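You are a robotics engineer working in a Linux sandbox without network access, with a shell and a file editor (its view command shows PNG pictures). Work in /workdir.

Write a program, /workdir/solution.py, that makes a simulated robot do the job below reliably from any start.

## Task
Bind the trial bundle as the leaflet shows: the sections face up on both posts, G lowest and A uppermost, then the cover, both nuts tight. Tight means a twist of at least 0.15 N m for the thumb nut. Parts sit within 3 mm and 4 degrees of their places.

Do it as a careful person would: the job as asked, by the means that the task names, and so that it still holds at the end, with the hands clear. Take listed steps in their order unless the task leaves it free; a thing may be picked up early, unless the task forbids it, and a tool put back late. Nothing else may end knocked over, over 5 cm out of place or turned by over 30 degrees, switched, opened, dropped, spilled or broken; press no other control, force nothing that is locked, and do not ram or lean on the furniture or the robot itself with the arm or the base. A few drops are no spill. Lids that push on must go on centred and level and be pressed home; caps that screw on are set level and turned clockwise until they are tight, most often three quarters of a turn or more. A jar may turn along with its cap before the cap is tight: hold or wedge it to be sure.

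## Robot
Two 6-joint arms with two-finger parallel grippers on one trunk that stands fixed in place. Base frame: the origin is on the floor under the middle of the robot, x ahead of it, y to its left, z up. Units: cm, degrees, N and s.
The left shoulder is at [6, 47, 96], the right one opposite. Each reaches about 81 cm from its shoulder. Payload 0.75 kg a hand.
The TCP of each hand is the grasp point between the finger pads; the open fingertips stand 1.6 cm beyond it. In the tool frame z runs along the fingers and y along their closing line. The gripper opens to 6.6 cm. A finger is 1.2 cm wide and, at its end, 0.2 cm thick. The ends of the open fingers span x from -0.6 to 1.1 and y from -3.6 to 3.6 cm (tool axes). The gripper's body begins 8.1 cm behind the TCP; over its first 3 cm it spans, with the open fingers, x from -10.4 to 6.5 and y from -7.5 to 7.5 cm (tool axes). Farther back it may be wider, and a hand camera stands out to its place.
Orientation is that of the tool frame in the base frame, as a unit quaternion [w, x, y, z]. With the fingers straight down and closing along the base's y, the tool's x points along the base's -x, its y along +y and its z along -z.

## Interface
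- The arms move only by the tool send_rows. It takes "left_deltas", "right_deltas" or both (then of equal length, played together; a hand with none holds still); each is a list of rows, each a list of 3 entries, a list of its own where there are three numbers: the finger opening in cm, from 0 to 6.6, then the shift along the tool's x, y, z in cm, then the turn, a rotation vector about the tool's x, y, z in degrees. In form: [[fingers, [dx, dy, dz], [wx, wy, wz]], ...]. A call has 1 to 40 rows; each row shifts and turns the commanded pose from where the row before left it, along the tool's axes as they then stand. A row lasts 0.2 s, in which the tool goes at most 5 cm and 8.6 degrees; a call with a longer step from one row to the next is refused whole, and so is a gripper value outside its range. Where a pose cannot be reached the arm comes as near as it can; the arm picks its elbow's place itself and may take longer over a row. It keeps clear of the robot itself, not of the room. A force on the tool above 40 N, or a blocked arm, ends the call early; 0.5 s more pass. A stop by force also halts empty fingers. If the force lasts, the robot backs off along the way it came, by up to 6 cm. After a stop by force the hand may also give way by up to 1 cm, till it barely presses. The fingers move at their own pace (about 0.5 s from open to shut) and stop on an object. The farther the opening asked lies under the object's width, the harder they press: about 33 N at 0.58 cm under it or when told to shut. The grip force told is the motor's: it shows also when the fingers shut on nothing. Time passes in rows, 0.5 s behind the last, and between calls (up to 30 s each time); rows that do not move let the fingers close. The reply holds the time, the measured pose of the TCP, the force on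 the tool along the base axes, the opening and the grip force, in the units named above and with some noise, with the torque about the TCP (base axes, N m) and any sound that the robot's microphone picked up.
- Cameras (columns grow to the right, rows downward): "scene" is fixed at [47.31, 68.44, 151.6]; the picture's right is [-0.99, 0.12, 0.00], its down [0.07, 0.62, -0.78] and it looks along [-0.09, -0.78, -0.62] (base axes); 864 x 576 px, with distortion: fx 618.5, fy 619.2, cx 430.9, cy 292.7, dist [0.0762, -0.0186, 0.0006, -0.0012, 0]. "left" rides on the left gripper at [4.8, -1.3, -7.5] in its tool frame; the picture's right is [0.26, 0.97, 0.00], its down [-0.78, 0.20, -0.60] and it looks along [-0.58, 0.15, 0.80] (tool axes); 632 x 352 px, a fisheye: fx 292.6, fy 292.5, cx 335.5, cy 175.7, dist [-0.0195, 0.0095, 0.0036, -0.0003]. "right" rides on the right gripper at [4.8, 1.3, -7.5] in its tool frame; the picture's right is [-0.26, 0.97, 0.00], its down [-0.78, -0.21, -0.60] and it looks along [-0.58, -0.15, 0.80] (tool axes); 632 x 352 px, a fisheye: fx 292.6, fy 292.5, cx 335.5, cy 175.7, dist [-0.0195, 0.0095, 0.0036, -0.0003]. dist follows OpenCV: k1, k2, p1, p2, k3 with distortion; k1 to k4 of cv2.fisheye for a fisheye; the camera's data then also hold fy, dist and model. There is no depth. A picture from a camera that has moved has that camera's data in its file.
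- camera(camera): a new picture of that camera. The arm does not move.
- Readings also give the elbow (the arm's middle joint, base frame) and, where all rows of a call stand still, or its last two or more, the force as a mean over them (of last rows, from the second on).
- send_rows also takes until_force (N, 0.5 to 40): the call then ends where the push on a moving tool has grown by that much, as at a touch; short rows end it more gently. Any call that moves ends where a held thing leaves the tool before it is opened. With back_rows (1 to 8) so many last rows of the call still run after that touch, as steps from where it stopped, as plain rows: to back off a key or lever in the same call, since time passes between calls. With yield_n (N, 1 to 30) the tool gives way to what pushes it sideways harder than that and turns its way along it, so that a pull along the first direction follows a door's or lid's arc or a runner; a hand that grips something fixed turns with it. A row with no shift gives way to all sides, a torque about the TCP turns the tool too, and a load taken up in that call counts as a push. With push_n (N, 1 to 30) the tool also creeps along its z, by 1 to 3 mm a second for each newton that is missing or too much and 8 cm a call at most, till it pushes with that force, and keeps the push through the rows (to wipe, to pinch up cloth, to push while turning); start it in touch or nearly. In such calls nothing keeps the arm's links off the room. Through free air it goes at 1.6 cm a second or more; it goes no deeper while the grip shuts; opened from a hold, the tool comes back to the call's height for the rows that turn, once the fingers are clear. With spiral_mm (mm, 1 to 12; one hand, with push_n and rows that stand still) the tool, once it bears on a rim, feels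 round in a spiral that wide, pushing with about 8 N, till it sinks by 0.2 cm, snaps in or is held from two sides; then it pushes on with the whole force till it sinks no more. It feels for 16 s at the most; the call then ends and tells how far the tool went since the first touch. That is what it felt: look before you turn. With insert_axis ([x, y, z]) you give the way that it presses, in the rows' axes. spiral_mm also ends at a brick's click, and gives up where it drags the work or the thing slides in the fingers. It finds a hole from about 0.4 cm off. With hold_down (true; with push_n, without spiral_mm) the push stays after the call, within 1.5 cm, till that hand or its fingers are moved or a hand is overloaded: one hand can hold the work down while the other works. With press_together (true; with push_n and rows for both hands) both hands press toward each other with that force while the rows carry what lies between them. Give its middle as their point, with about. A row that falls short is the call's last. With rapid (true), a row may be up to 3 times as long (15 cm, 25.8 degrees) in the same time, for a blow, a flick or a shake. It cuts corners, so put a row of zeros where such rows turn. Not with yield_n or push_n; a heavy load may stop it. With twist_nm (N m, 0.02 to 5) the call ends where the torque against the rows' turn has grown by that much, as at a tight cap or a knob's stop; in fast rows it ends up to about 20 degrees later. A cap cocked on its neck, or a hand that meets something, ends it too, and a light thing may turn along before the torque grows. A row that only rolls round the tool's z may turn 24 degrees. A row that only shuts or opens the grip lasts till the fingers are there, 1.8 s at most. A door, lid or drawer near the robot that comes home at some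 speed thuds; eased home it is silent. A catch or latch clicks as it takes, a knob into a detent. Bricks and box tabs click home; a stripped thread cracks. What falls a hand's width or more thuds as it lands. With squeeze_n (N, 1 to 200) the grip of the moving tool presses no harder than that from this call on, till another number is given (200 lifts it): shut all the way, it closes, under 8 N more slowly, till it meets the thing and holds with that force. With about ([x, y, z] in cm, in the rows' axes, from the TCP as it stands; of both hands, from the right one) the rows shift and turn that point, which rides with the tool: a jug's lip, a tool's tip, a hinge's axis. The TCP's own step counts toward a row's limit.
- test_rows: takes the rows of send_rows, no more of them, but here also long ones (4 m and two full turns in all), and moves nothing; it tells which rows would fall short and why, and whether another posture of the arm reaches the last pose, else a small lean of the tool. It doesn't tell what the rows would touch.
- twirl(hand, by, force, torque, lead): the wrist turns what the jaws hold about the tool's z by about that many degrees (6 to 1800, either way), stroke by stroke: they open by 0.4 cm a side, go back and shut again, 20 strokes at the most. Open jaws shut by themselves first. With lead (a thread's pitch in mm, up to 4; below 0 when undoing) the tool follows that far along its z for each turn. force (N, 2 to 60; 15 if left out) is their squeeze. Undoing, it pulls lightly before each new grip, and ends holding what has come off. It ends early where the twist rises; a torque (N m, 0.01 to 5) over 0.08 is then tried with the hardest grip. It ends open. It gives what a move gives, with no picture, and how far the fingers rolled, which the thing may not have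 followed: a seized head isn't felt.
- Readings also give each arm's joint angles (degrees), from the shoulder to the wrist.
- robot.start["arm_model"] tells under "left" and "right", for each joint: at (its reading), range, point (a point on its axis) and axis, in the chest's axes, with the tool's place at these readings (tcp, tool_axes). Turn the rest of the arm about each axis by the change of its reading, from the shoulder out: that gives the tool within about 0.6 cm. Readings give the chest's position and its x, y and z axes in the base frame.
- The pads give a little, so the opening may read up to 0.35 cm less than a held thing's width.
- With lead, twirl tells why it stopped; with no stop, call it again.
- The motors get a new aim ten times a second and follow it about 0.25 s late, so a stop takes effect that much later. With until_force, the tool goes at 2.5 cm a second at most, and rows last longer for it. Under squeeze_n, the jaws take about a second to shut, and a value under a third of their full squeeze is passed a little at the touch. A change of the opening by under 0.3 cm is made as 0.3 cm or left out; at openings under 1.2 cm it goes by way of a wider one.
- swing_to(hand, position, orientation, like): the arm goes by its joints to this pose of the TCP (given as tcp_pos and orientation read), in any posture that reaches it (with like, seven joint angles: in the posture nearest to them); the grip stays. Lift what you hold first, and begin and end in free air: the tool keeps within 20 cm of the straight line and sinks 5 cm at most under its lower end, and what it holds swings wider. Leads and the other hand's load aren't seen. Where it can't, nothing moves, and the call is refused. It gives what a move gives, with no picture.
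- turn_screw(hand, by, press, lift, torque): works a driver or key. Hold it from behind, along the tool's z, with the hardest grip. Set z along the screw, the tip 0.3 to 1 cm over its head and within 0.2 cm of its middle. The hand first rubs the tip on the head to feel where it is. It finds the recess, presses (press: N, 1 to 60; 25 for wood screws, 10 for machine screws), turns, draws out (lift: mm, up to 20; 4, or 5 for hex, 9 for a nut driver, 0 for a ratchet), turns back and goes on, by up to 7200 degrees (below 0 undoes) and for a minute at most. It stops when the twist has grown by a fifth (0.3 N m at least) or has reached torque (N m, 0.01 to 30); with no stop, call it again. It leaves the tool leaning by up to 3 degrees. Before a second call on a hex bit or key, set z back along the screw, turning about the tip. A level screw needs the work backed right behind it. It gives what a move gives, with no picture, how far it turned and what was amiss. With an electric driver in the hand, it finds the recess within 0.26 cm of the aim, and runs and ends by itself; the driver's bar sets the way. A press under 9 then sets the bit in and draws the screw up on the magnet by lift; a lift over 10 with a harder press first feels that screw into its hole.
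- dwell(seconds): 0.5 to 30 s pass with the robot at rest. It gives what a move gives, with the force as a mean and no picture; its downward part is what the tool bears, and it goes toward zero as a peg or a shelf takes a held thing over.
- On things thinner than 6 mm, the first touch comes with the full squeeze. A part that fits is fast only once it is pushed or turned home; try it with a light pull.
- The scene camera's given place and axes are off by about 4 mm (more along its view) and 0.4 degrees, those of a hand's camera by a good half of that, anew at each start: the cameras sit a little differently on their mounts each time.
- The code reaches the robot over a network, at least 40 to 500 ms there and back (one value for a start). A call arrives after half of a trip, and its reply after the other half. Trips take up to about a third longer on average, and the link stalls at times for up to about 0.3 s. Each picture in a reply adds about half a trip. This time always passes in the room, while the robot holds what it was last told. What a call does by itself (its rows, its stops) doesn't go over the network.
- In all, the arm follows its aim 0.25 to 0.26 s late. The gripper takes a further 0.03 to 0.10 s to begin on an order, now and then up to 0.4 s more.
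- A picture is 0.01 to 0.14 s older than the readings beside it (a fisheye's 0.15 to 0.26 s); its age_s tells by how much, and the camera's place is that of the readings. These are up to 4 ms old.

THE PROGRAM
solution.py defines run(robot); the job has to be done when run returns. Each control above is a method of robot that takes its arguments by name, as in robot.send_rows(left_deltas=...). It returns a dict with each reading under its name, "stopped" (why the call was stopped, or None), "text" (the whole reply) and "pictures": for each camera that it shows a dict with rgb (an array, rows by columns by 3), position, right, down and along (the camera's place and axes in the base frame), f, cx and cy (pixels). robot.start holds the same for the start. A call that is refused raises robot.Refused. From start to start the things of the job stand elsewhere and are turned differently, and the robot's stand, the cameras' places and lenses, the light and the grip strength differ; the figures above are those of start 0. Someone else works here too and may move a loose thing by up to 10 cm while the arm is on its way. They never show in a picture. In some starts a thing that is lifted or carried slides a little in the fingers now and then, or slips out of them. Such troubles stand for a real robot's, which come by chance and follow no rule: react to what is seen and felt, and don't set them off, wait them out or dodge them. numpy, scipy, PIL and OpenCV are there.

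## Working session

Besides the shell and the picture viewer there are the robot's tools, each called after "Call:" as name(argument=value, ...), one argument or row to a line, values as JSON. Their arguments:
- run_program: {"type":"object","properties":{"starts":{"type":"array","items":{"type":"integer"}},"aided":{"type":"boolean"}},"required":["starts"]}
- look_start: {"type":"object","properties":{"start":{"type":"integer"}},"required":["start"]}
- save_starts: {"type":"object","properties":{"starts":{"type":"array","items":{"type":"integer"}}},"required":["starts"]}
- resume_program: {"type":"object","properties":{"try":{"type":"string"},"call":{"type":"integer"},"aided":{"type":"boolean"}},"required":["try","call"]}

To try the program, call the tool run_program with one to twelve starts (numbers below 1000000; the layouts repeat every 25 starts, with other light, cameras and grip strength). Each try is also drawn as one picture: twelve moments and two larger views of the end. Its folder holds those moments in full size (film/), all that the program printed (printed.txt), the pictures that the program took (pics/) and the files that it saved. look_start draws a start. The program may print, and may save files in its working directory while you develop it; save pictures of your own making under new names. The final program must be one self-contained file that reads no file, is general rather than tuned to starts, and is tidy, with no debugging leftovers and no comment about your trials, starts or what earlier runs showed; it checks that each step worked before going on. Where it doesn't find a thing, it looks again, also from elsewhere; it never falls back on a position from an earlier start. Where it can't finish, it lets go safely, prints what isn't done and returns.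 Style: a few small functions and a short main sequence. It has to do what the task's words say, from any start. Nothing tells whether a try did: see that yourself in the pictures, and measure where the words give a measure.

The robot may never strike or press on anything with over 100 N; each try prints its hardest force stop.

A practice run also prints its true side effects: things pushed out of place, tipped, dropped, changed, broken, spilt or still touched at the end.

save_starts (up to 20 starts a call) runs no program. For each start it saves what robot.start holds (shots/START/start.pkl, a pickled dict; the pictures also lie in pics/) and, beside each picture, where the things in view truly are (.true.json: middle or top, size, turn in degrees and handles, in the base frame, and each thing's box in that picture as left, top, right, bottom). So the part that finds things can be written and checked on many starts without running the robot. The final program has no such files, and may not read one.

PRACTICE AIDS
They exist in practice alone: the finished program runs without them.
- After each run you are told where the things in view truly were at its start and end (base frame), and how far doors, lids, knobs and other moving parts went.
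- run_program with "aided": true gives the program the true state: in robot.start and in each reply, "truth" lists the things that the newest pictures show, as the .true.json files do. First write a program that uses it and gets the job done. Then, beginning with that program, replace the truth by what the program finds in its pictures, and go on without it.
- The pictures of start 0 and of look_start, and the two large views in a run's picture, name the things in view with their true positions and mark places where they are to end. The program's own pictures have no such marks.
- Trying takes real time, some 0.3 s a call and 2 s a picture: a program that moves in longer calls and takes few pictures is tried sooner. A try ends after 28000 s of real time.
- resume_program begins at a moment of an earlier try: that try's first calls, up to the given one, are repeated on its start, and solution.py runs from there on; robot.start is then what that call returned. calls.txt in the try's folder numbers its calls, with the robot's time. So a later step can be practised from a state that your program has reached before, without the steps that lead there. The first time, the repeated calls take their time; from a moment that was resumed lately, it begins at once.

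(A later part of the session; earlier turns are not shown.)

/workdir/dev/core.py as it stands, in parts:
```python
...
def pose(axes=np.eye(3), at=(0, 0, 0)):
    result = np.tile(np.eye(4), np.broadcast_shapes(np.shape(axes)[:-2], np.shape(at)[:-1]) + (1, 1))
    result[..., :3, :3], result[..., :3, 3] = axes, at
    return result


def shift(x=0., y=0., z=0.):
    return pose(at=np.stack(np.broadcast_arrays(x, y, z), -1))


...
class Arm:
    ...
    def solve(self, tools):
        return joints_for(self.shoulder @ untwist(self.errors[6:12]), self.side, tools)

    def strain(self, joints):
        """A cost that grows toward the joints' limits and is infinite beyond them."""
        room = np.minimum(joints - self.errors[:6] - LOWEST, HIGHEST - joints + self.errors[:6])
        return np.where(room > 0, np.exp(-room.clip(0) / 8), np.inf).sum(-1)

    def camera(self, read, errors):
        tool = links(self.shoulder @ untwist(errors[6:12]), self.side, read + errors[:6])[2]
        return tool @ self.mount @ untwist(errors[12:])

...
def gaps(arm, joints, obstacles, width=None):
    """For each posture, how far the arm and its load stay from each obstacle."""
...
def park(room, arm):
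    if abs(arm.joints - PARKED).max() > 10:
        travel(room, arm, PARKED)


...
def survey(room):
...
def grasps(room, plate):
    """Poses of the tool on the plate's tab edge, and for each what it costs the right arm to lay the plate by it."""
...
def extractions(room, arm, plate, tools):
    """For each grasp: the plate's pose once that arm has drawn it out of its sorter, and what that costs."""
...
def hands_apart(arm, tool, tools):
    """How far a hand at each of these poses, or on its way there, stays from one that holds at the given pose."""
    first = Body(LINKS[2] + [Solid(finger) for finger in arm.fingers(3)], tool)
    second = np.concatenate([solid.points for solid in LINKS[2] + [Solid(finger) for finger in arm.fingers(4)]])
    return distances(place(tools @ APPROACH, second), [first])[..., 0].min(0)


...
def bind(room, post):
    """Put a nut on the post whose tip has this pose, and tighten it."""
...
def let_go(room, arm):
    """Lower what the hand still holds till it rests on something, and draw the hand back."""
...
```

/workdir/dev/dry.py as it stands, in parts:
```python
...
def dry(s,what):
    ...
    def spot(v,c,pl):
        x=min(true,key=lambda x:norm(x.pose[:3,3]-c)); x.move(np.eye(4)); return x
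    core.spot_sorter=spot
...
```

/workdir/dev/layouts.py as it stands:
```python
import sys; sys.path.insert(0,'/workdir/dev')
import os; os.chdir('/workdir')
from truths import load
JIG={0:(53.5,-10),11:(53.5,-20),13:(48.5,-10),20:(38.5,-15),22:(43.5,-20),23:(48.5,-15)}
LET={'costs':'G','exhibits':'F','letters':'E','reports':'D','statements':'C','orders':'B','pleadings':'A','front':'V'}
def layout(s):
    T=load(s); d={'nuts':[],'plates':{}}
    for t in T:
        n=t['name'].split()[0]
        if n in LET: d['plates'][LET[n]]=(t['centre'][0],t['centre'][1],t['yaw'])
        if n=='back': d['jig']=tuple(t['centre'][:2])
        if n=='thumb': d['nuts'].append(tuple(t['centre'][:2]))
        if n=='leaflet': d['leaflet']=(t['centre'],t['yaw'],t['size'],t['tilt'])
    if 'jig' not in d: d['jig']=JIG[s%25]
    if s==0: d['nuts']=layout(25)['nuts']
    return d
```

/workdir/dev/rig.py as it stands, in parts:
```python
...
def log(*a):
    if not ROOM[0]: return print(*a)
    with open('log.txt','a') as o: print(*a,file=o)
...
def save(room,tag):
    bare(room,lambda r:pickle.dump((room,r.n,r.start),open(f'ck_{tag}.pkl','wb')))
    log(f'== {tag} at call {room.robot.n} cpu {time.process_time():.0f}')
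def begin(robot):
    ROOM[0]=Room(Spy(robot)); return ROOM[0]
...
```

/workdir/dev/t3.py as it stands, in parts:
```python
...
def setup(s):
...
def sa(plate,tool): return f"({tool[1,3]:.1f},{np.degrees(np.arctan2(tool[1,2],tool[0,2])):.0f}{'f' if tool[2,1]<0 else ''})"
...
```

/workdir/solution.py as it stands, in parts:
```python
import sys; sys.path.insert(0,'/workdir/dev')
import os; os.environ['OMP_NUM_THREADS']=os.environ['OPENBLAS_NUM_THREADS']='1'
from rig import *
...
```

```bash
cd /workdir/dev && cat > t10.py <<'EOF'
from t3 import *
for s,name in [(0,'E'),(4,'E'),(11,'E'),(21,'E'),(9,'G'),(23,'G')]:
    room=setup(s)
    for p in room.plates:
        so=[x for x in room.sorters if p in x.plates][0]
        if p.name[-1]==name: break
        so.plates.remove(p); room.stack.append(p)
    tools,laying=grasps(room,p); print(s,name,'jig',room.jig.pose[:2,3],'plate',p.pose[:3,3],'laying ok',np.isfinite(laying).sum(),laying.min())
    for arm in room.left,room.right:
        ends,costs=extractions(room,arm,p,tools)
        joints = arm.solve(p.pose @ np.array([[np.eye(4)], [shift(-5.5)], [HOVER]]) @ tools)
        others = [o for sorter in room.sorters for o in (sorter, *sorter.plates) if o is not p]
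        clear = gaps(arm, joints[0], [room.table, room.stand, *others], 3.4).min(-1)
        st=np.isfinite(arm.strain(joints))
        print(' ',arm.hand,'extr ok',np.isfinite(costs).sum(),'strain ok',st.sum(1),'all',st.all(0).sum(),'clear',(clear>.4).sum(),[(sa(p,tools[i]),round(costs[i],1)) for i in np.argsort(costs)[:6] if np.isfinite(costs[i])])
        if arm is room.left:
            print('   apart',[(sa(p,tools[i]),hands_apart(room.left, tools[i], tools[np.isfinite(laying)]).max().round(1)) for i in np.flatnonzero(np.isfinite(costs))][:40])
EOF
python t10.py
```

```text
0 E jig [ 59.7 -10. ] plate [39.74 24.6  76.6 ] laying ok 141 0.13461892342012519
  left extr ok 190 strain ok [230 220 212] all 212 clear 202 [('(6.0,20f)', np.float64(0.0)), ('(7.5,20f)', np.float64(0.0)), ('(4.5,20f)', np.float64(0.0)), ('(3.0,20f)', np.float64(0.0)), ('(1.5,20f)', np.float64(0.0)), ('(0.0,20f)', np.float64(0.0))]
   apart [('(-9.0,-10)', np.float32(0.5)), ('(-9.0,-10f)', np.float32(-0.6)), ('(-9.0,0)', np.float32(1.5)), ('(-9.0,0f)', np.float32(-0.5)), ('(-9.0,10)', np.float32(1.8)), ('(-9.0,10f)', np.float32(-0.4)), ('(-9.0,20)', np.float32(2.8)), ('(-9.0,20f)', np.float32(-0.2)), ('(-9.0,30)', np.float32(4.5)), ('(-9.0,30f)', np.float32(1.5)), ('(-9.0,40)', np.float32(5.8)), ('(-9.0,40f)', np.float32(3.5)), ('(-9.0,50)', np.float32(6.1)), ('(-9.0,50f)', np.float32(5.3)), ('(-9.0,60f)', np.float32(6.7)), ('(-7.5,-20)', np.float32(-0.6)), ('(-7.5,-20f)', np.float32(-0.3)), ('(-7.5,-10)', np.float32(-0.5)), ('(-7.5,-10f)', np.float32(-0.4)), ('(-7.5,0)', np.float32(0.4)), ('(-7.5,0f)', np.float32(-0.5)), ('(-7.5,10)', np.float32(1.4)), ('(-7.5,10f)', np.float32(-0.4)), ('(-7.5,20)', np.float32(1.4)), ('(-7.5,20f)', np.float32(-0.6)), ('(-7.5,30)', np.float32(3.2)), ('(-7.5,30f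)', np.float32(0.6)), ('(-7.5,40)', np.float32(4.6)), ('(-7.5,40f)', np.float32(2.5)), ('(-7.5,50)', np.float32(5.0)), ('(-7.5,50f)', np.float32(4.2)), ('(-7.5,60)', np.float32(5.3)), ('(-7.5,60f)', np.float32(5.7)), ('(-6.0,-20)', np.float32(-0.6)), ('(-6.0,-20f)', np.float32(0.2)), ('(-6.0,-10)', np.float32(-0.5)), ('(-6.0,-10f)', np.float32(0.2)), ('(-6.0,0)', np.float32(-0.3)), ('(-6.0,0f)', np.float32(-0.5)), ('(-6.0,10)', np.float32(0.6))]
  right extr ok 0 strain ok [0 0 0] all 0 clear 132 []
4 E jig [ 49.7 -20. ] plate [38.29 13.46 76.6 ] laying ok 182 0.4023960554723692
  left extr ok 197 strain ok [246 246 240] all 240 clear 203 [('(4.5,30)', np.float64(0.1)), ('(4.5,30f)', np.float64(0.1)), ('(3.0,30)', np.float64(0.1)), ('(3.0,30f)', np.float64(0.1)), ('(7.5,20f)', np.float64(0.1)), ('(7.5,20)', np.float64(0.1))]
   apart [('(-9.0,-10)', np.float32(4.4)), ('(-9.0,-10f)', np.float32(0.0)), ('(-9.0,0)', np.float32(5.0)), ('(-9.0,0f)', np.float32(0.5)), ('(-9.0,10)', np.float32(6.6)), ('(-9.0,10f)', np.float32(2.7)), ('(-9.0,20)', np.float32(8.1)), ('(-9.0,20f)', np.float32(4.5)), ('(-9.0,30)', np.float32(9.4)), ('(-9.0,30f)', np.float32(5.9)), ('(-9.0,40)', np.float32(9.2)), ('(-9.0,40f)', np.float32(6.7)), ('(-9.0,50)', np.float32(9.6)), ('(-9.0,50f)', np.float32(8.3)), ('(-9.0,60)', np.float32(10.3)), ('(-9.0,60f)', np.float32(11.2)), ('(-7.5,-20)', np.float32(1.3)), ('(-7.5,-20f)', np.float32(0.0)), ('(-7.5,-10)', np.float32(3.7)), ('(-7.5,-10f)', np.float32(0.0)), ('(-7.5,0)', np.float32(3.9)), ('(-7.5,0f)', np.float32(-0.5)), ('(-7.5,10)', np.float32(5.7)), ('(-7.5,10f)', np.float32(1.2)), ('(-7.5,20)', np.float32(7.0)), ('(-7.5,20f)', np.float32(3.1)), ('(-7.5,30)', np.float32(8.1)), ('(-7.5,30f)', np.float32(4.6)), ('(-7.5,40)', np.float32(8.1)), ('(-7.5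,40f)', np.float32(5.5)), ('(-7.5,50)', np.float32(8.4)), ('(-7.5,50f)', np.float32(7.2)), ('(-7.5,60)', np.float32(9.2)), ('(-7.5,60f)', np.float32(9.9)), ('(-6.0,-20)', np.float32(-0.1)), ('(-6.0,-20f)', np.float32(0.2)), ('(-6.0,-10)', np.float32(2.6)), ('(-6.0,-10f)', np.float32(0.2)), ('(-6.0,0)', np.float32(3.7)), ('(-6.0,0f)', np.float32(0.1))]
  right extr ok 40 strain ok [64 56 66] all 56 clear 140 [('(-9.0,40f)', np.float64(0.1)), ('(-9.0,40)', np.float64(0.1)), ('(-7.5,40f)', np.float64(0.1)), ('(-9.0,50f)', np.float64(0.1)), ('(-9.0,50)', np.float64(0.1)), ('(-7.5,50f)', np.float64(0.1))]
11 E jig [ 59.7 -20. ] plate [41.55 14.6  76.6 ] laying ok 161 0.2211569831548037
  left extr ok 158 strain ok [200 190 174] all 174 clear 222 [('(-7.5,60)', np.float64(0.0)), ('(-7.5,50)', np.float64(0.0)), ('(-9.0,50)', np.float64(0.0)), ('(-9.0,60)', np.float64(0.0)), ('(-7.5,50f)', np.float64(0.0)), ('(-9.0,40)', np.float64(0.0))]
   apart [('(-9.0,-10)', np.float32(1.4)), ('(-9.0,-10f)', np.float32(-0.6)), ('(-9.0,0)', np.float32(1.7)), ('(-9.0,0f)', np.float32(-0.5)), ('(-9.0,10)', np.float32(2.3)), ('(-9.0,10f)', np.float32(-0.4)), ('(-9.0,20)', np.float32(3.7)), ('(-9.0,20f)', np.float32(1.2)), ('(-9.0,30)', np.float32(4.8)), ('(-9.0,30f)', np.float32(2.7)), ('(-9.0,40)', np.float32(5.8)), ('(-9.0,40f)', np.float32(3.9)), ('(-9.0,50)', np.float32(6.4)), ('(-9.0,50f)', np.float32(5.7)), ('(-9.0,60)', np.float32(7.5)), ('(-9.0,60f)', np.float32(7.4)), ('(-7.5,-20)', np.float32(-0.5)), ('(-7.5,-20f)', np.float32(-0.3)), ('(-7.5,-10)', np.float32(0.5)), ('(-7.5,-10f)', np.float32(-0.4)), ('(-7.5,0)', np.float32(0.8)), ('(-7.5,0f)', np.float32(-0.5)), ('(-7.5,10)', np.float32(1.4)), ('(-7.5,10f)', np.float32(-0.4)), ('(-7.5,20)', np.float32(2.3)), ('(-7.5,20f)', np.float32(0.0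)), ('(-7.5,30)', np.float32(3.5)), ('(-7.5,30f)', np.float32(1.9)), ('(-7.5,40)', np.float32(4.6)), ('(-7.5,40f)', np.float32(2.9)), ('(-7.5,50)', np.float32(5.4)), ('(-7.5,50f)', np.float32(4.5)), ('(-7.5,60)', np.float32(6.2)), ('(-7.5,60f)', np.float32(6.7)), ('(-6.0,-20)', np.float32(0.2)), ('(-6.0,-20f)', np.float32(0.2)), ('(-6.0,-10)', np.float32(-0.5)), ('(-6.0,-10f)', np.float32(0.2)), ('(-6.0,0)', np.float32(0.3)), ('(-6.0,0f)', np.float32(0.1))]
  right extr ok 0 strain ok [ 0  0 16] all 0 clear 43 []
21 E jig [ 49.7 -20. ] plate [45.22 19.39 76.6 ] laying ok 210 0.4023960554723692
  left extr ok 152 strain ok [190 182 168] all 168 clear 229 [('(-9.0,10f)', np.float64(0.0)), ('(1.5,20f)', np.float64(0.0)), ('(-7.5,10f)', np.float64(0.0)), ('(0.0,20f)', np.float64(0.0)), ('(3.0,20f)', np.float64(0.0)), ('(-6.0,10f)', np.float64(0.0))]
   apart [('(-9.0,-10)', np.float32(6.8)), ('(-9.0,-10f)', np.float32(2.3)), ('(-9.0,0)', np.float32(8.5)), ('(-9.0,0f)', np.float32(4.9)), ('(-9.0,10)', np.float32(10.2)), ('(-9.0,10f)', np.float32(7.1)), ('(-9.0,20)', np.float32(11.0)), ('(-9.0,20f)', np.float32(8.7)), ('(-9.0,30)', np.float32(12.4)), ('(-9.0,30f)', np.float32(9.8)), ('(-9.0,40)', np.float32(12.9)), ('(-9.0,40f)', np.float32(10.1)), ('(-9.0,50)', np.float32(11.6)), ('(-9.0,50f)', np.float32(11.8)), ('(-9.0,60)', np.float32(12.8)), ('(-9.0,60f)', np.float32(13.0)), ('(-7.5,-20)', np.float32(5.5)), ('(-7.5,-20f)', np.float32(1.7)), ('(-7.5,-10)', np.float32(6.2)), ('(-7.5,-10f)', np.float32(1.2)), ('(-7.5,0)', np.float32(7.1)), ('(-7.5,0f)', np.float32(3.4)), ('(-7.5,10)', np.float32(9.2)), ('(-7.5,10f)', np.float32(5.6)), ('(-7.5,20)', np.float32(10.3)), ('(-7.5,20f)', np.float32(7.3)), ('(-7.5,30)', np.float32(11.6)), ('(-7.5,30f)', np.float32(8.5)), ('(-7.5,40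)', np.float32(11.6)), ('(-7.5,40f)', np.float32(9.0)), ('(-7.5,50)', np.float32(10.6)), ('(-7.5,50f)', np.float32(10.7)), ('(-7.5,60)', np.float32(11.7)), ('(-7.5,60f)', np.float32(11.7)), ('(-6.0,-20)', np.float32(4.1)), ('(-6.0,-20f)', np.float32(1.0)), ('(-6.0,-10)', np.float32(5.3)), ('(-6.0,-10f)', np.float32(0.9)), ('(-6.0,0)', np.float32(6.4)), ('(-6.0,0f)', np.float32(1.9))]
  right extr ok 0 strain ok [0 0 0] all 0 clear 56 []
9 G jig [ 59.7 -20. ] plate [47.93  8.7  76.6 ] laying ok 158 0.22135049839458995
  left extr ok 88 strain ok [142 132 104] all 104 clear 143 [('(-9.0,60)', np.float64(0.0)), ('(-7.5,60)', np.float64(0.0)), ('(-9.0,50)', np.float64(0.0)), ('(-9.0,50f)', np.float64(0.0)), ('(-7.5,50)', np.float64(0.0)), ('(-9.0,60f)', np.float64(0.0))]
   apart [('(-9.0,-10)', np.float32(5.3)), ('(-9.0,-10f)', np.float32(0.5)), ('(-9.0,0)', np.float32(5.5)), ('(-9.0,0f)', np.float32(1.8)), ('(-9.0,10)', np.float32(7.7)), ('(-9.0,10f)', np.float32(3.2)), ('(-9.0,20)', np.float32(9.3)), ('(-9.0,20f)', np.float32(5.0)), ('(-9.0,30)', np.float32(10.7)), ('(-9.0,30f)', np.float32(6.6)), ('(-9.0,40)', np.float32(10.4)), ('(-9.0,40f)', np.float32(7.9)), ('(-9.0,50)', np.float32(10.6)), ('(-9.0,50f)', np.float32(9.5)), ('(-9.0,60)', np.float32(10.8)), ('(-9.0,60f)', np.float32(11.5)), ('(-7.5,-10)', np.float32(3.9)), ('(-7.5,-10f)', np.float32(0.0)), ('(-7.5,0)', np.float32(4.5)), ('(-7.5,0f)', np.float32(0.3)), ('(-7.5,10)', np.float32(6.2)), ('(-7.5,10f)', np.float32(1.7)), ('(-7.5,20)', np.float32(8.0)), ('(-7.5,20f)', np.float32(3.8)), ('(-7.5,30)', np.float32(9.4)), ('(-7.5,30f)', np.float32(5.9)), ('(-7.5,40)', np.float32(9.2)), ('(-7.5,40f)', np.float32(6.6)), ('(-7.5,50)', np.float32(9.6)), ('(-7.5,50f)', np.float32(8.4)), ('(-7.5,60)', np.float32(9.5)), ('(-7.5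,60f)', np.float32(10.2)), ('(-6.0,0)', np.float32(3.7)), ('(-6.0,0f)', np.float32(-0.5)), ('(-6.0,10)', np.float32(4.8)), ('(-6.0,10f)', np.float32(1.2)), ('(-6.0,20)', np.float32(6.6)), ('(-6.0,20f)', np.float32(3.0)), ('(-6.0,30)', np.float32(8.1)), ('(-6.0,30f)', np.float32(5.1))]
  right extr ok 8 strain ok [22 16 42] all 16 clear 112 [('(-9.0,60f)', np.float64(1.1)), ('(-9.0,60)', np.float64(1.1)), ('(-7.5,60f)', np.float64(1.3)), ('(-7.5,60)', np.float64(1.3)), ('(-9.0,50f)', np.float64(1.6)), ('(-9.0,50)', np.float64(1.6))]
23 G jig [ 54.7 -15. ] plate [44.18 14.3  76.6 ] laying ok 190 0.11228010866402205
  left extr ok 142 strain ok [186 178 158] all 158 clear 170 [('(-7.5,60)', np.float64(0.0)), ('(-9.0,60)', np.float64(0.0)), ('(-9.0,50)', np.float64(0.0)), ('(-7.5,50)', np.float64(0.0)), ('(-9.0,50f)', np.float64(0.0)), ('(-7.5,50f)', np.float64(0.0))]
   apart [('(-9.0,-10)', np.float32(5.7)), ('(-9.0,-10f)', np.float32(0.9)), ('(-9.0,0)', np.float32(7.0)), ('(-9.0,0f)', np.float32(2.5)), ('(-9.0,10)', np.float32(9.2)), ('(-9.0,10f)', np.float32(4.7)), ('(-9.0,20)', np.float32(10.3)), ('(-9.0,20f)', np.float32(6.4)), ('(-9.0,30)', np.float32(11.6)), ('(-9.0,30f)', np.float32(7.5)), ('(-9.0,40)', np.float32(11.6)), ('(-9.0,40f)', np.float32(8.1)), ('(-9.0,50)', np.float32(11.5)), ('(-9.0,50f)', np.float32(10.1)), ('(-9.0,60)', np.float32(11.8)), ('(-9.0,60f)', np.float32(12.8)), ('(-7.5,-20)', np.float32(3.4)), ('(-7.5,-20f)', np.float32(0.7)), ('(-7.5,-10)', np.float32(5.3)), ('(-7.5,-10f)', np.float32(0.5)), ('(-7.5,0)', np.float32(5.5)), ('(-7.5,0f)', np.float32(1.0)), ('(-7.5,10)', np.float32(7.7)), ('(-7.5,10f)', np.float32(3.2)), ('(-7.5,20)', np.float32(9.3)), ('(-7.5,20f)', np.float32(5.0)), ('(-7.5,30)', np.float32(10.7)), ('(-7.5,30f)', np.float32(6.2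)), ('(-7.5,40)', np.float32(10.4)), ('(-7.5,40f)', np.float32(7.0)), ('(-7.5,50)', np.float32(10.6)), ('(-7.5,50f)', np.float32(9.0)), ('(-7.5,60)', np.float32(10.8)), ('(-7.5,60f)', np.float32(11.5)), ('(-6.0,-20)', np.float32(2.0)), ('(-6.0,-20f)', np.float32(0.2)), ('(-6.0,-10)', np.float32(3.9)), ('(-6.0,-10f)', np.float32(0.2)), ('(-6.0,0)', np.float32(4.0)), ('(-6.0,0f)', np.float32(-0.5))]
  right extr ok 0 strain ok [ 0  0 12] all 0 clear 141 []
```

```bash
cd /workdir/dev && sed -i 's/x.move(np.eye(4)); return x/return Sorter(x.pose,x.plates)/' dry.py && (timeout 570 python dry.py '[0,1,2,3,4,5,6,7,8,9,10,11,12]' > /tmp/dry1.txt 2>&1 & timeout 570 python dry.py '[13,14,15,16,17,18,19,20,21,22,23,24]' > /tmp/dry2.txt 2>&1; wait) ; cat /tmp/dry1.txt /tmp/dry2.txt | sed 's/margin 1.5 route<travel<thread<lay/m/g; s/\[[^]]*\] [0-9]*//g; s/| *//g' | cut -c1-200
```

```text
0 29s travel 6942 
1 24s travel 6369 m 
2 27s travel 7034 
3 28s travel 6929 
4 25s travel 6548 
5 26s travel 6618 m 
6 21s travel 5971 m 
7 25s travel 6544 
8 29s travel 6766 
9 26s travel 6688 
10 25s travel 6807 
11 27s travel 6722 
12 29s travel 7314 
13 28s travel 7115 
14 28s travel 7022 
15 27s travel 6631 
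16 25s travel 6484 
17 27s travel 7047 
18 33s travel 7289 
19 27s travel 6710 
20 32s travel 7101 
21 27s travel 6853 
22 27s travel 7078 
23 29s travel 6644 
24 24s travel 6987 
```

```bash
cd /workdir && cat > dev/sol_main.py <<'EOF'
import sys; sys.path.insert(0,'/workdir/dev')
import os; os.environ['OMP_NUM_THREADS']=os.environ['OPENBLAS_NUM_THREADS']='1'
from rig import *
def run(robot):
    room=begin(robot)
    try:
        survey(room); save(room,'survey')
        for plate in room.plates:
            lay(room,plate); save(room,plate.name[-1])
        park(room,room.left)
        for i,post in enumerate(POSTS):
            bind(room,room.jig.pose@shift(*(post+POST_TOP*Z))); save(room,f'n{i}')
        print('DONE')
    except Exception as e:
        log(traceback.format_exc()); print('FAIL',room.robot.n,repr(e),'<'.join(f.name for f in traceback.extract_tb(e.__traceback__)[::-1][:6]))
        for c in 'scene','left','right': room.robot.camera(camera=c)
    for arm in room.right,room.left: let_go(room,arm)
EOF
cp dev/sol_main.py solution.py
```

```text
(no output)
```

Call:
run_program(
  starts=[0,1,3,6,9,11,12,14,17,18,20,23],
  aided=true,
)

```text
start 0: the program ran to its end; ended at 303 s after 150 calls; force stops 0; side effects: none; picture: runs/028_start0/film.png
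truly, at the start (base frame, cm): costs section middle [42.5, 14.3, 83.5], turned -165.0 degrees; exhibits section middle [57.6, -33.9, 83.5], turned -24.0 degrees; letters section middle [39.7, 24.9, 83.5], turned -165.0 degrees; reports section middle [53.1, -43.9, 83.5], turned -24.0 degrees; statements section middle [43.9, 8.9, 83.5], turned -165.0 degrees; orders section middle [55.4, -38.9, 83.5], turned -24.0 degrees; pleadings section middle [41.1, 19.6, 83.5], turned -165.0 degrees; front cover middle [50.9, -49.0, 83.1], turned -24.0 degrees; thumb nut middle [38.1, -22.7, 74.6], turned 101.0 degrees; paper sorter middle [41.8, 16.9, 76.5], turned -75.0 degrees; paper sorter middle [54.3, -41.4, 76.5], turned -114.0 degrees
truly, at the end (base frame, cm): costs section middle [52.7, -10.1, 80.5], turned -90.0 degrees; exhibits section middle [57.4, -25.3, 80.8], turned -23.0 degrees; letters section middle [39.7, 24.9, 83.5], turned -165.0 degrees; reports section middle [53.1, -43.9, 83.5], turned -24.0 degrees; statements section middle [43.9, 8.9, 83.5], turned -165.0 degrees; orders section middle [55.4, -38.9, 83.5], turned -24.0 degrees; pleadings section middle [41.1, 19.6, 83.5], turned -165.0 degrees; front cover middle [50.9, -49.0, 83.1], turned -24.0 degrees; thumb nut middle [38.1, -22.7, 74.6], turned 101.0 degrees; back board middle [53.4, -10.1, 82.7], turned -90.0 degrees; leaflet middle [79.7, 0.3, 87.3], turned -105.0 degrees; paper sorter middle [41.8, 16.9, 76.5], turned -75.0 degrees; paper sorter middle [54.3, -41.4, 76.5], turned -114.0 degrees
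  STOP 107 send_rows stopped in row 8 (right hand): the held thing left the tool; the comma
FAIL 145 Unfinished('a sorter is no longer in sight') refind<take_out<lay<run

start 1: the program ran to its end; ended at 936 s after 484 calls; force stops 0; side effects: none; picture: runs/028_start1/film.png
truly, at the start (base frame, cm): costs section middle [40.8, 3.5, 83.5], turned -153.0 degrees; exhibits section middle [44.3, -49.8, 83.5], turned -18.0 degrees; letters section middle [35.9, 13.3, 83.5], turned -153.0 degrees; reports section middle [40.9, -60.2, 83.5], turned -18.0 degrees; statements section middle [43.3, -1.4, 83.5], turned -153.0 degrees; orders section middle [42.6, -55.0, 83.5], turned -18.0 degrees; pleadings section middle [38.4, 8.4, 83.5], turned -153.0 degrees; front cover middle [39.2, -65.5, 83.1], turned -18.0 degrees; thumb nut middle [38.7, -16.4, 74.6], turned -33.0 degrees; thumb nut middle [37.8, -30.5, 74.6], turned -178.0 degrees; back board middle [48.5, -25.0, 82.7], turned -90.0 degrees; paper sorter middle [39.6, 5.9, 76.5], turned -63.0 degrees; leaflet middle [75.5, -13.5, 87.3], turned -91.0 degrees
truly, at the end (base frame, cm): costs section middle [47.9, -25.1, 80.5], turned -90.0 degrees; exhibits section middle [47.8, -25.1, 81.0], turned -90.0 degrees; letters section middle [47.9, -25.1, 81.6], turned -90.0 degrees; reports section middle [47.9, -25.1, 82.2], turned -90.0 degrees; statements section middle [48.0, -25.0, 83.7], turned -90.0 degrees; orders section middle [45.5, -27.2, 83.9], turned -82.0 degrees; pleadings section middle [38.4, 8.3, 83.5], turned -153.0 degrees; front cover middle [39.2, -65.5, 83.1], turned -18.0 degrees; thumb nut middle [38.7, -16.4, 74.6], turned -33.0 degrees; thumb nut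 middle [37.8, -30.5, 74.6], turned -178.0 degrees
  STOP 256 send_rows stopped in row 11 (right hand): the force on the tool changed by as mu
FAIL 476 Unfinished("section B doesn't go onto the posts") thread<lay<run
  STOP 480 send_rows stopped in row 7 (right hand): the force on the tool changed by as muc

start 3: the program ran to its end; ended at 1202 s after 582 calls; force stops 1, the hardest at 40 N; side effects: tb cover is still touched; picture: runs/028_start3/film.png
truly, at the start (base frame, cm): costs section middle [48.0, 15.0, 83.5], turned 158.0 degrees; exhibits section middle [38.7, -34.0, 83.5], turned 30.0 degrees; letters section middle [52.1, 25.2, 83.5], turned 158.0 degrees; reports section middle [44.2, -43.5, 83.5], turned 30.0 degrees; statements section middle [46.0, 9.9, 83.5], turned 158.0 degrees; orders section middle [41.4, -38.8, 83.5], turned 30.0 degrees; pleadings section middle [50.1, 20.1, 83.5], turned 158.0 degrees; front cover middle [47.0, -48.3, 83.1], turned 30.0 degrees; thumb nut middle [31.6, -20.9, 74.6], turned 79.0 degrees; thumb nut middle [45.0, -0.3, 74.6], turned 115.0 degrees; paper sorter middle [49.0, 17.6, 76.5], turned -112.0 degrees; back board middle [48.5, -15.0, 82.7], turned -90.0 degrees
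truly, at the end (base frame, cm): costs section middle [47.6, -15.0, 80.6], turned -89.0 degrees; exhibits section middle [47.6, -15.2, 81.1], turned -89.0 degrees; letters section middle [47.7, -15.0, 81.7], turned -90.0 degrees; reports section middle [47.6, -15.1, 82.4], turned -90.0 degrees; statements section middle [47.6, -15.2, 83.0], turned -89.0 degrees; orders section middle [47.6, -15.2, 83.6], turned -89.0 degrees; pleadings section middle [47.6, -15.2, 84.0], turned -89.0 degrees; front cover middle [48.4, -15.3, 84.4], turned -89.0 degrees; thumb nut middle [54.6, -19.1, 85.0], turned 63.0 degrees; thumb nut middle [51.3, 0.4, 74.6], turned -136.0 degrees; back board middle [48.3, -15.1, 82.9], turned -90.0 degrees; paper sorter middle [49.0, 17.6, 76.5], turned -112.0 degrees; leaflet middle [77.2, -13.3, 87.3], turned -83.0 degrees; paper sorter middle [42.8, -41.1, 76.5], turned -60.0 degrees
FAIL 578 Unfinished("the right hand can't get at a nut") plan_pinch<pick_nut<bind<run
  STOP 582 send_rows stopped in row 5 (right hand): the force on the tool passed its limit

start 6: the program ran to its end; ended at 434 s after 216 calls; force stops 1, the hardest at 41 N; side effects: none; picture: runs/028_start6/film.png
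truly, at the start (base frame, cm): costs section middle [40.3, 3.9, 83.5], turned -149.0 degrees; exhibits section middle [51.3, -43.1, 83.5], turned -2.0 degrees; letters section middle [34.6, 13.3, 83.5], turned -149.0 degrees; reports section middle [51.1, -54.1, 83.5], turned -2.0 degrees; statements section middle [43.2, -0.8, 83.5], turned -149.0 degrees; orders section middle [51.2, -48.6, 83.5], turned -2.0 degrees; pleadings section middle [37.5, 8.6, 83.5], turned -149.0 degrees; front cover middle [50.9, -59.6, 83.1], turned -2.0 degrees; thumb nut middle [38.1, -23.7, 74.6], turned 37.0 degrees; thumb nut middle [37.6, -36.0, 74.6], turned 97.0 degrees; paper sorter middle [38.9, 6.2, 76.5], turned -59.0 degrees; back board middle [48.5, -25.0, 82.7], turned -90.0 degrees
truly, at the end (base frame, cm): costs section middle [47.9, -24.9, 80.5], turned -90.0 degrees; exhibits section middle [47.9, -25.0, 81.0], turned -90.0 degrees; letters section middle [47.9, -24.9, 81.6], turned -90.0 degrees; reports section middle [51.1, -54.1, 83.5], turned -2.0 degrees; statements section middle [43.2, -0.8, 83.5], turned -149.0 degrees; orders section middle [51.2, -48.6, 83.5], turned -2.0 degrees; pleadings section middle [37.5, 8.5, 83.5], turned -149.0 degrees; front cover middle [50.9, -59.6, 83.1], turned -2.0 degrees; thumb nut middle [38.1, -23.7, 74.6], turned 37.0 degrees; thumb nut middle [37.6, -36.0, 74.6], turned 97.0 degrees
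  STOP 206 send_rows stopped in row 3 (right hand): the held thing left the tool; the comma
  STOP 209 send_rows stopped in row 5 (right hand): the force on the tool passed its limit 
FAIL 209 Unfinished('the right arm was stopped on its way: stopped in row 5 (right hand): the force on the tool passed its limit at 41 N (the readings are from after the stop); the commanded pose is now the measured one') travel<press_down<thread<lay<run

start 9: the program ran to its end; ended at 282 s after 119 calls; force stops 0; side effects: none; picture: runs/028_start9/film.png
truly, at the start (base frame, cm): costs section middle [47.9, 8.9, 83.5], turned -179.0 degrees; exhibits section middle [40.8, -41.9, 83.5], turned -7.0 degrees; letters section middle [47.8, 19.9, 83.5], turned -179.0 degrees; reports section middle [39.5, -52.8, 83.5], turned -7.0 degrees; statements section middle [48.0, 3.4, 83.5], turned -179.0 degrees; orders section middle [40.2, -47.4, 83.5], turned -7.0 degrees; pleadings section middle [47.8, 14.4, 83.5], turned -179.0 degrees; front cover middle [38.9, -58.3, 83.1], turned -7.0 degrees; thumb nut middle [57.7, -2.6, 74.6], turned 10.0 degrees; thumb nut middle [34.7, -23.2, 74.6], turned 83.0 degrees; paper sorter middle [47.9, 11.7, 76.5], turned -89.0 degrees; back board middle [53.5, -20.0, 82.7], turned -90.0 degrees
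truly, at the end (base frame, cm): costs section middle [52.7, -20.1, 80.5], turned -90.0 degrees; exhibits section middle [40.8, -41.9, 83.5], turned -7.0 degrees; letters section middle [47.8, 19.9, 83.5], turned -179.0 degrees; reports section middle [39.5, -52.8, 83.5], turned -7.0 degrees; statements section middle [47.9, 3.4, 83.5], turned -179.0 degrees; orders section middle [40.2, -47.4, 83.5], turned -7.0 degrees; pleadings section middle [47.8, 14.4, 83.5], turned -179.0 degrees; front cover middle [38.9, -58.3, 83.1], turned -7.0 degrees; thumb nut middle [57.7, -2.6, 74.6], turned 10.0 degrees; thumb nut middle [34.7, -23.2, 74.6], turned 83.0 degrees
  STOP 108 send_rows stopped in row 15 (right hand): the force on the tool changed by as mu
FAIL 112 Unfinished("section G doesn't lie flat on the posts") thread<lay<run

start 11: the program ran to its end; ended at 1406 s after 751 calls; force stops 0; side effects: none; picture: runs/028_start11/film.png
truly, at the start (base frame, cm): costs section middle [41.9, 3.9, 83.5], turned -178.0 degrees; exhibits section middle [58.3, -42.7, 83.5], turned 19.0 degrees; letters section middle [41.5, 14.9, 83.5], turned -178.0 degrees; reports section middle [61.8, -53.2, 83.5], turned 19.0 degrees; statements section middle [42.2, -1.6, 83.5], turned -178.0 degrees; orders section middle [60.0, -48.0, 83.5], turned 19.0 degrees; pleadings section middle [41.7, 9.4, 83.5], turned -178.0 degrees; front cover middle [63.5, -58.4, 83.1], turned 19.0 degrees; thumb nut middle [43.2, -14.7, 74.6], turned -59.0 degrees; thumb nut middle [43.7, -7.2, 74.6], turned 62.0 degrees; paper sorter middle [41.8, 6.6, 76.5], turned -88.0 degrees; paper sorter middle [60.9, -50.6, 76.5], turned -71.0 degrees
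truly, at the end (base frame, cm): costs section middle [52.8, -20.0, 80.4], turned -90.0 degrees; exhibits section middle [52.8, -19.9, 80.9], turned -90.0 degrees; letters section middle [52.8, -19.9, 81.5], turned -90.0 degrees; reports section middle [52.8, -19.9, 82.2], turned -90.0 degrees; statements section middle [52.8, -19.9, 82.8], turned -90.0 degrees; orders section middle [52.8, -19.9, 83.4], turned -90.0 degrees; pleadings section middle [52.8, -19.9, 83.8], turned -90.0 degrees; front cover middle [53.5, -19.8, 84.2], turned -91.0 degrees; thumb nut middle [59.7, -16.0, 84.9], turned 131.0 degrees; thumb nut middle [59.7, -24.0, 84.9], turned 2.0 degrees
DONE

start 12: the program ran to its end; ended at 664 s after 330 calls; force stops 0; side effects: none; picture: runs/028_start12/film.png
truly, at the start (base frame, cm): costs section middle [43.0, 12.0, 83.5], turned -180.0 degrees; exhibits section middle [35.1, -39.5, 83.5], turned 25.0 degrees; letters section middle [43.0, 23.0, 83.5], turned -180.0 degrees; reports section middle [39.7, -49.5, 83.5], turned 25.0 degrees; statements section middle [43.1, 6.5, 83.5], turned -180.0 degrees; orders section middle [37.4, -44.5, 83.5], turned 25.0 degrees; pleadings section middle [43.0, 17.5, 83.5], turned -180.0 degrees; front cover middle [42.0, -54.5, 83.1], turned 25.0 degrees; thumb nut middle [26.7, -26.8, 74.6], turned 46.0 degrees; thumb nut middle [18.3, -4.2, 74.6], turned -104.0 degrees; back board middle [38.5, -15.0, 82.7], turned -90.0 degrees; paper sorter middle [43.0, 14.8, 76.5], turned -90.0 degrees; leaflet middle [69.0, -15.8, 87.3], turned -85.0 degrees
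truly, at the end (base frame, cm): costs section middle [37.7, -14.9, 80.5], turned -90.0 degrees; exhibits section middle [37.9, -14.2, 83.3], turned -90.0 degrees; letters section middle [43.0, 23.0, 83.5], turned -180.0 degrees; reports section middle [39.7, -49.5, 83.5], turned 25.0 degrees; statements section middle [43.1, 6.5, 83.5], turned -180.0 degrees; orders section middle [37.4, -44.5, 83.5], turned 25.0 degrees; pleadings section middle [43.0, 17.5, 83.5], turned -180.0 degrees; front cover middle [42.0, -54.5, 83.1], turned 25.0 degrees; thumb nut middle [26.7, -26.8, 74.6], turned 46.0 degrees; thumb nut middle [18.3, -4.2, 74.6], turned -104.0 degrees
  STOP 97 send_rows stopped in row 16 (right hand): the force on the tool changed by as mu
FAIL 321 Unfinished("section F doesn't go onto the posts") thread<lay<run

start 14: the program ran to its end; ended at 1519 s after 680 calls; force stops 0; side effects: none; picture: runs/028_start14/film.png
truly, at the start (base frame, cm): costs section middle [43.0, 7.1, 83.5], turned 147.0 degrees; exhibits section middle [41.6, -40.7, 83.5], turned -20.0 degrees; letters section middle [49.0, 16.3, 83.5], turned 147.0 degrees; reports section middle [37.9, -51.1, 83.5], turned -20.0 degrees; statements section middle [39.9, 2.5, 83.5], turned 147.0 degrees; orders section middle [39.7, -45.9, 83.5], turned -20.0 degrees; pleadings section middle [46.0, 11.7, 83.5], turned 147.0 degrees; front cover middle [36.1, -56.3, 83.1], turned -20.0 degrees; thumb nut middle [34.3, -15.5, 74.6], turned -54.0 degrees; thumb nut middle [28.9, -22.8, 74.6], turned 153.0 degrees; back board middle [43.5, -20.0, 82.7], turned -90.0 degrees; paper sorter middle [44.5, 9.4, 76.5], turned -123.0 degrees; paper sorter middle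 [38.8, -48.5, 76.5], turned -110.0 degrees
truly, at the end (base frame, cm): costs section middle [42.9, -20.0, 80.5], turned -90.0 degrees; exhibits section middle [42.9, -19.9, 81.0], turned -90.0 degrees; letters section middle [42.9, -19.8, 81.5], turned -90.0 degrees; reports section middle [42.8, -20.0, 82.2], turned -90.0 degrees; statements section middle [42.9, -20.0, 82.8], turned -90.0 degrees; orders section middle [42.8, -20.0, 83.4], turned -90.0 degrees; pleadings section middle [42.9, -20.0, 83.8], turned -89.0 degrees; front cover middle [43.6, -19.9, 84.2], turned -89.0 degrees; thumb nut middle [49.8, -23.9, 84.9], turned -17.0 degrees; thumb nut middle [49.8, -15.9, 84.9], turned 108.0 degrees
DONE

start 17: the program ran to its end; ended at 1874 s after 822 calls; force stops 0; side effects: none; picture: runs/028_start17/film.png
truly, at the start (base frame, cm): costs section middle [39.0, 6.1, 83.5], turned 158.0 degrees; exhibits section middle [49.0, -42.0, 83.5], turned -30.0 degrees; letters section middle [43.3, 16.2, 83.5], turned 158.0 degrees; reports section middle [43.5, -51.5, 83.5], turned -30.0 degrees; statements section middle [36.9, 1.0, 83.5], turned 158.0 degrees; orders section middle [46.2, -46.8, 83.5], turned -30.0 degrees; pleadings section middle [41.1, 11.2, 83.5], turned 158.0 degrees; front cover middle [40.8, -56.3, 83.1], turned -30.0 degrees; thumb nut middle [28.3, -17.5, 74.6], turned 178.0 degrees; thumb nut middle [31.8, -23.1, 74.6], turned -36.0 degrees; paper sorter middle [40.1, 8.6, 76.5], turned -112.0 degrees; back board middle [43.5, -20.0, 82.7], turned -90.0 degrees
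truly, at the end (base frame, cm): costs section middle [44.3, -18.2, 81.3], turned -88.0 degrees; exhibits section middle [44.3, -18.2, 81.8], turned -88.0 degrees; letters section middle [44.3, -18.2, 82.3], turned -88.0 degrees; reports section middle [44.2, -18.2, 83.0], turned -87.0 degrees; statements section middle [44.2, -18.2, 83.6], turned -88.0 degrees; orders section middle [44.1, -18.2, 84.2], turned -88.0 degrees; pleadings section middle [44.1, -18.4, 84.6], turned -87.0 degrees; front cover middle [44.8, -18.4, 85.0], turned -87.0 degrees; thumb nut middle [50.8, -14.0, 86.4], turned -31.0 degrees; thumb nut middle [51.1, -22.0, 86.1], turned 23.0 degrees
  STOP 441 send_rows stopped in row 4 (right hand): the held thing left the tool; the comma
  STOP 773 send_rows stopped in row 21 (right hand): the held thing left the tool; the comm
FAIL 818 Unfinished('a nut is not found') find_nut<pick_nut<bind<run

start 18: the program ran to its end; ended at 1197 s after 643 calls; force stops 1, the hardest at 40 N; side effects: none; picture: runs/028_start18/film.png
truly, at the start (base frame, cm): costs section middle [36.7, 11.3, 83.5], turned 179.0 degrees; exhibits section middle [47.3, -35.1, 83.5], turned -32.0 degrees; letters section middle [36.9, 22.3, 83.5], turned 179.0 degrees; reports section middle [41.5, -44.4, 83.5], turned -32.0 degrees; statements section middle [36.7, 5.8, 83.5], turned 179.0 degrees; orders section middle [44.4, -39.7, 83.5], turned -32.0 degrees; pleadings section middle [36.8, 16.8, 83.5], turned 179.0 degrees; front cover middle [38.6, -49.1, 83.1], turned -32.0 degrees; thumb nut middle [45.1, 0.8, 74.6], turned 108.0 degrees; thumb nut middle [31.3, -3.2, 74.6], turned 147.0 degrees; back board middle [48.5, -15.0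, 82.7], turned -90.0 degrees; paper sorter middle [36.8, 14.0, 76.5], turned -91.0 degrees; paper sorter middle [42.9, -42.1, 76.5], turned -122.0 degrees
truly, at the end (base frame, cm): costs section middle [47.8, -15.0, 80.5], turned -90.0 degrees; exhibits section middle [47.7, -15.1, 81.0], turned -90.0 degrees; letters section middle [47.9, -15.1, 81.6], turned -90.0 degrees; reports section middle [47.8, -15.1, 82.2], turned -90.0 degrees; statements section middle [47.8, -15.1, 82.8], turned -90.0 degrees; orders section middle [47.8, -15.1, 83.4], turned -90.0 degrees; pleadings section middle [47.8, -15.1, 83.8], turned -89.0 degrees; front cover middle [48.5, -15.2, 84.2], turned -89.0 degrees; thumb nut middle [49.6, -0.9, 74.6], turned -162.0 degrees; thumb nut middle [54.7, -19.1, 84.9], turned 62.0 degrees
  STOP 639 send_rows stopped in row 6 (right hand): the force on the tool passed its limit 
FAIL 639 Unfinished('the right arm was stopped on its way: stopped in row 6 (right hand): the force on the tool passed its limit at 40 N (the readings are from after the stop); the commanded pose is now the measured one') travel<pick_nut<bind<run

start 20: the program ran to its end; ended at 762 s after 445 calls; force stops 0; side effects: none; picture: runs/028_start20/film.png
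truly, at the start (base frame, cm): costs section middle [37.3, 13.5, 83.5], turned -176.0 degrees; exhibits section middle [42.6, -38.9, 83.5], turned 21.0 degrees; letters section middle [36.6, 24.4, 83.5], turned -176.0 degrees; reports section middle [46.5, -49.2, 83.5], turned 21.0 degrees; statements section middle [37.6, 8.0, 83.5], turned -176.0 degrees; orders section middle [44.6, -44.1, 83.5], turned 21.0 degrees; pleadings section middle [36.9, 19.0, 83.5], turned -176.0 degrees; front cover middle [48.4, -54.4, 83.1], turned 21.0 degrees; thumb nut middle [23.7, -11.1, 74.6], turned 84.0 degrees; thumb nut middle [37.7, -31.4, 74.6], turned -2.0 degrees; paper sorter middle [45.5, -46.7, 76.5], turned -69.0 degrees; paper sorter middle [37.1, 16.2, 76.5], turned -86.0 degrees
truly, at the end (base frame, cm): costs section middle [37.7, -14.9, 80.5], turned -90.0 degrees; exhibits section middle [37.7, -14.9, 81.0], turned -90.0 degrees; letters section middle [37.7, -14.9, 81.6], turned -90.0 degrees; reports section middle [37.7, -14.9, 82.2], turned -90.0 degrees; statements section middle [37.7, -15.0, 82.8], turned -90.0 degrees; orders section middle [37.7, -15.0, 83.4], turned -89.0 degrees; pleadings section middle [36.9, 19.0, 83.5], turned -176.0 degrees; front cover middle [48.4, -54.4, 83.1], turned 21.0 degrees; thumb nut middle [23.7, -11.1, 74.6], turned 84.0 degrees; thumb nut middle [37.7, -31.4, 74.6], turned -2.0 degrees
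  STOP 262 send_rows stopped in row 5 (left hand): the held thing left the tool; the comman
FAIL 437 Unfinished("section B doesn't lie flat on the posts") thread<lay<run

start 23: the program ran to its end; ended at 1191 s after 644 calls; force stops 0; side effects: none; picture: runs/028_start23/film.png
truly, at the start (base frame, cm): costs section middle [44.2, 14.5, 83.5], turned -179.0 degrees; exhibits section middle [46.1, -39.5, 83.5], turned 13.0 degrees; letters section middle [43.9, 25.5, 83.5], turned -179.0 degrees; reports section middle [48.6, -50.2, 83.5], turned 13.0 degrees; statements section middle [44.3, 9.0, 83.5], turned -179.0 degrees; orders section middle [47.3, -44.8, 83.5], turned 13.0 degrees; pleadings section middle [44.1, 20.0, 83.5], turned -179.0 degrees; front cover middle [49.9, -55.5, 83.1], turned 13.0 degrees; thumb nut middle [31.6, -25.4, 74.6], turned 154.0 degrees; thumb nut middle [36.2, -13.9, 74.6], turned 75.0 degrees; paper sorter middle [44.1, 17.3, 76.5], turned -89.0 degrees; paper sorter middle [48.0, -47.5, 76.5], turned -77.0 degrees
truly, at the end (base frame, cm): costs section middle [47.9, -15.0, 80.5], turned -90.0 degrees; exhibits section middle [47.8, -15.0, 81.0], turned -90.0 degrees; letters section middle [47.8, -15.0, 81.6], turned -90.0 degrees; reports section middle [47.8, -15.0, 82.2], turned -90.0 degrees; statements section middle [48.0, -15.0, 82.8], turned -90.0 degrees; orders section middle [47.9, -15.0, 83.4], turned -90.0 degrees; pleadings section middle [47.8, -15.0, 83.8], turned -90.0 degrees; front cover middle [47.0, -22.9, 84.2], turned -43.0 degrees; thumb nut middle [31.6, -25.4, 74.6], turned 154.0 degrees; thumb nut middle [36.2, -13.9, 74.6], turned 75.0 degrees
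  STOP 396 send_rows stopped in row 7 (right hand): the force on the tool changed by as muc
  STOP 417 send_rows stopped in row 5 (right hand): the held thing left the tool; the comma
FAIL 636 Unfinished("cover doesn't go onto the posts") thread<lay<run
  STOP 640 send_rows stopped in row 7 (right hand): the force on the tool changed by as muc
```

```bash
cd /workdir
tail -n 22 runs/028_start0/log.txt | cut -c1-420 | grep -v '^  File\|^    \|Traceback'; echo; tail -n 16 runs/028_start6/log.txt | cut -c1-420| grep -v '^  File\|^    \|Traceback'; echo; tail -n 22 runs/028_start9/log.txt | cut -c1-420| grep -v '^  File\|^    \|Traceback'
```

```text
100 hover section F right [ 12  12  25  25  43  43 113 115] [-0.2   0.11  0.13 -0.26 -0.76  0.01]
  STOP 107 send_rows stopped in row 8 (right hand): the held thing left the tool; the commanded pose is now the measured one [('costs sec', [52.7, -10.1, 80.5], 0), ('exhibits ', [57.4, -25.3, 80.8], 172), ('letters s', [39.7, 24.9, 83.5], 90), ('reports s', [53.1, -43.9, 83.5], 90), ('statement', [43.9, 8.9, 83.5], 90), ('orders se', [55.4, -38.9, 83.5], 90), ('pleadings', [41.1, 19.6, 83.5], 90), ('front cov', [50.
113 standing section F [  0 108] [-0.8 -0.5  0.  -0.  -3.   9. ]
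113 hover section F right [ 14  14  26  46  45  45   4 107] [-0.  0.  0. -0. -0. -0.]
121 standing section F [  0 115] [ -0.    1.    0.5  -0.  -12.    9. ]
121 hover section F right [ 13  13  27  47  40  44  10 132] [ 0.  0.  0.  0. -0. -0.]
133 standing section F [ 0 89] [-0.8 -0.5  0.5  0.  -0.   9. ]
133 hover section F right [ 13  13  26  26  44  44   7 118] [0. 0. 0. 0. 0. 0.]
core.Unfinished: a sorter is no longer in sight


core.Unfinished: the right arm was stopped on its way: stopped in row 5 (right hand): the force on the tool passed its limit at 41 N (the readings are from after the stop); the commanded pose is now the measured one


57 hover section G left [ 57  58  87  89 144 145   0   0] [-0.14  0.37  0.06  0.35 -0.47  0.41]
84 holes [-1.52  0.38  2.31 -1.48  0.38  2.31] true [-1.41  0.2   2.24] yaw 0 tilt 3
90 holes [ 0.    0.03  0.67 -0.03  0.03  0.67] true [ 0.09 -0.2   0.54] yaw 0 tilt 3
93 held section G [198 257] [-0.11  0.03  1.    0.26 -5.11  0.03]
93 holes [0.06 0.06 0.13 0.02 0.06 0.16] true [ 0.18 -0.2   0.02] yaw 0 tilt 4
97 held section G [204 258] [ 0.08  0.02 -1.02  0.43  4.9   0.47]
97 holes [-0.01  0.05 -0.47 -0.07  0.05 -0.43] true [ 0.03 -0.1  -0.56] yaw 0 tilt 8
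100 holes [-0.11 -0.02 -1.13 -0.19 -0.02 -1.07] true [ 0.02 -0.1  -1.18] yaw 0 tilt 9
105 lies [168 269] [-0.37 -0.01  0.43 -0.15 -0.65  0.05] true [ 0.   0.  -5.1] yaw 0 tilt 0
  STOP 108 send_rows stopped in row 15 (right hand): the force on the tool changed by as much as was asked; the commanded pose now lies on the row's line, as far along as the tool got [('costs sec', [52.7, -20.1, 80.5], 0), ('exhibits ', [40.8, -41.9, 83.5], 90), ('letters s', [47.8, 19.9, 83.5], 90), ('reports s', [39.5, -52.8, 83.5], 90), ('statement', [47.9, 3.4, 83.5], 90), ('orders se', [40.2, -47.4, 83.5], 90),
112 lies [164 269] [-0.38 -0.02  0.44 -0.32 -0.77 -0.04] true [ 0.   0.  -5.1] yaw 0 tilt 0
core.Unfinished: section G doesn't lie flat on the posts
```

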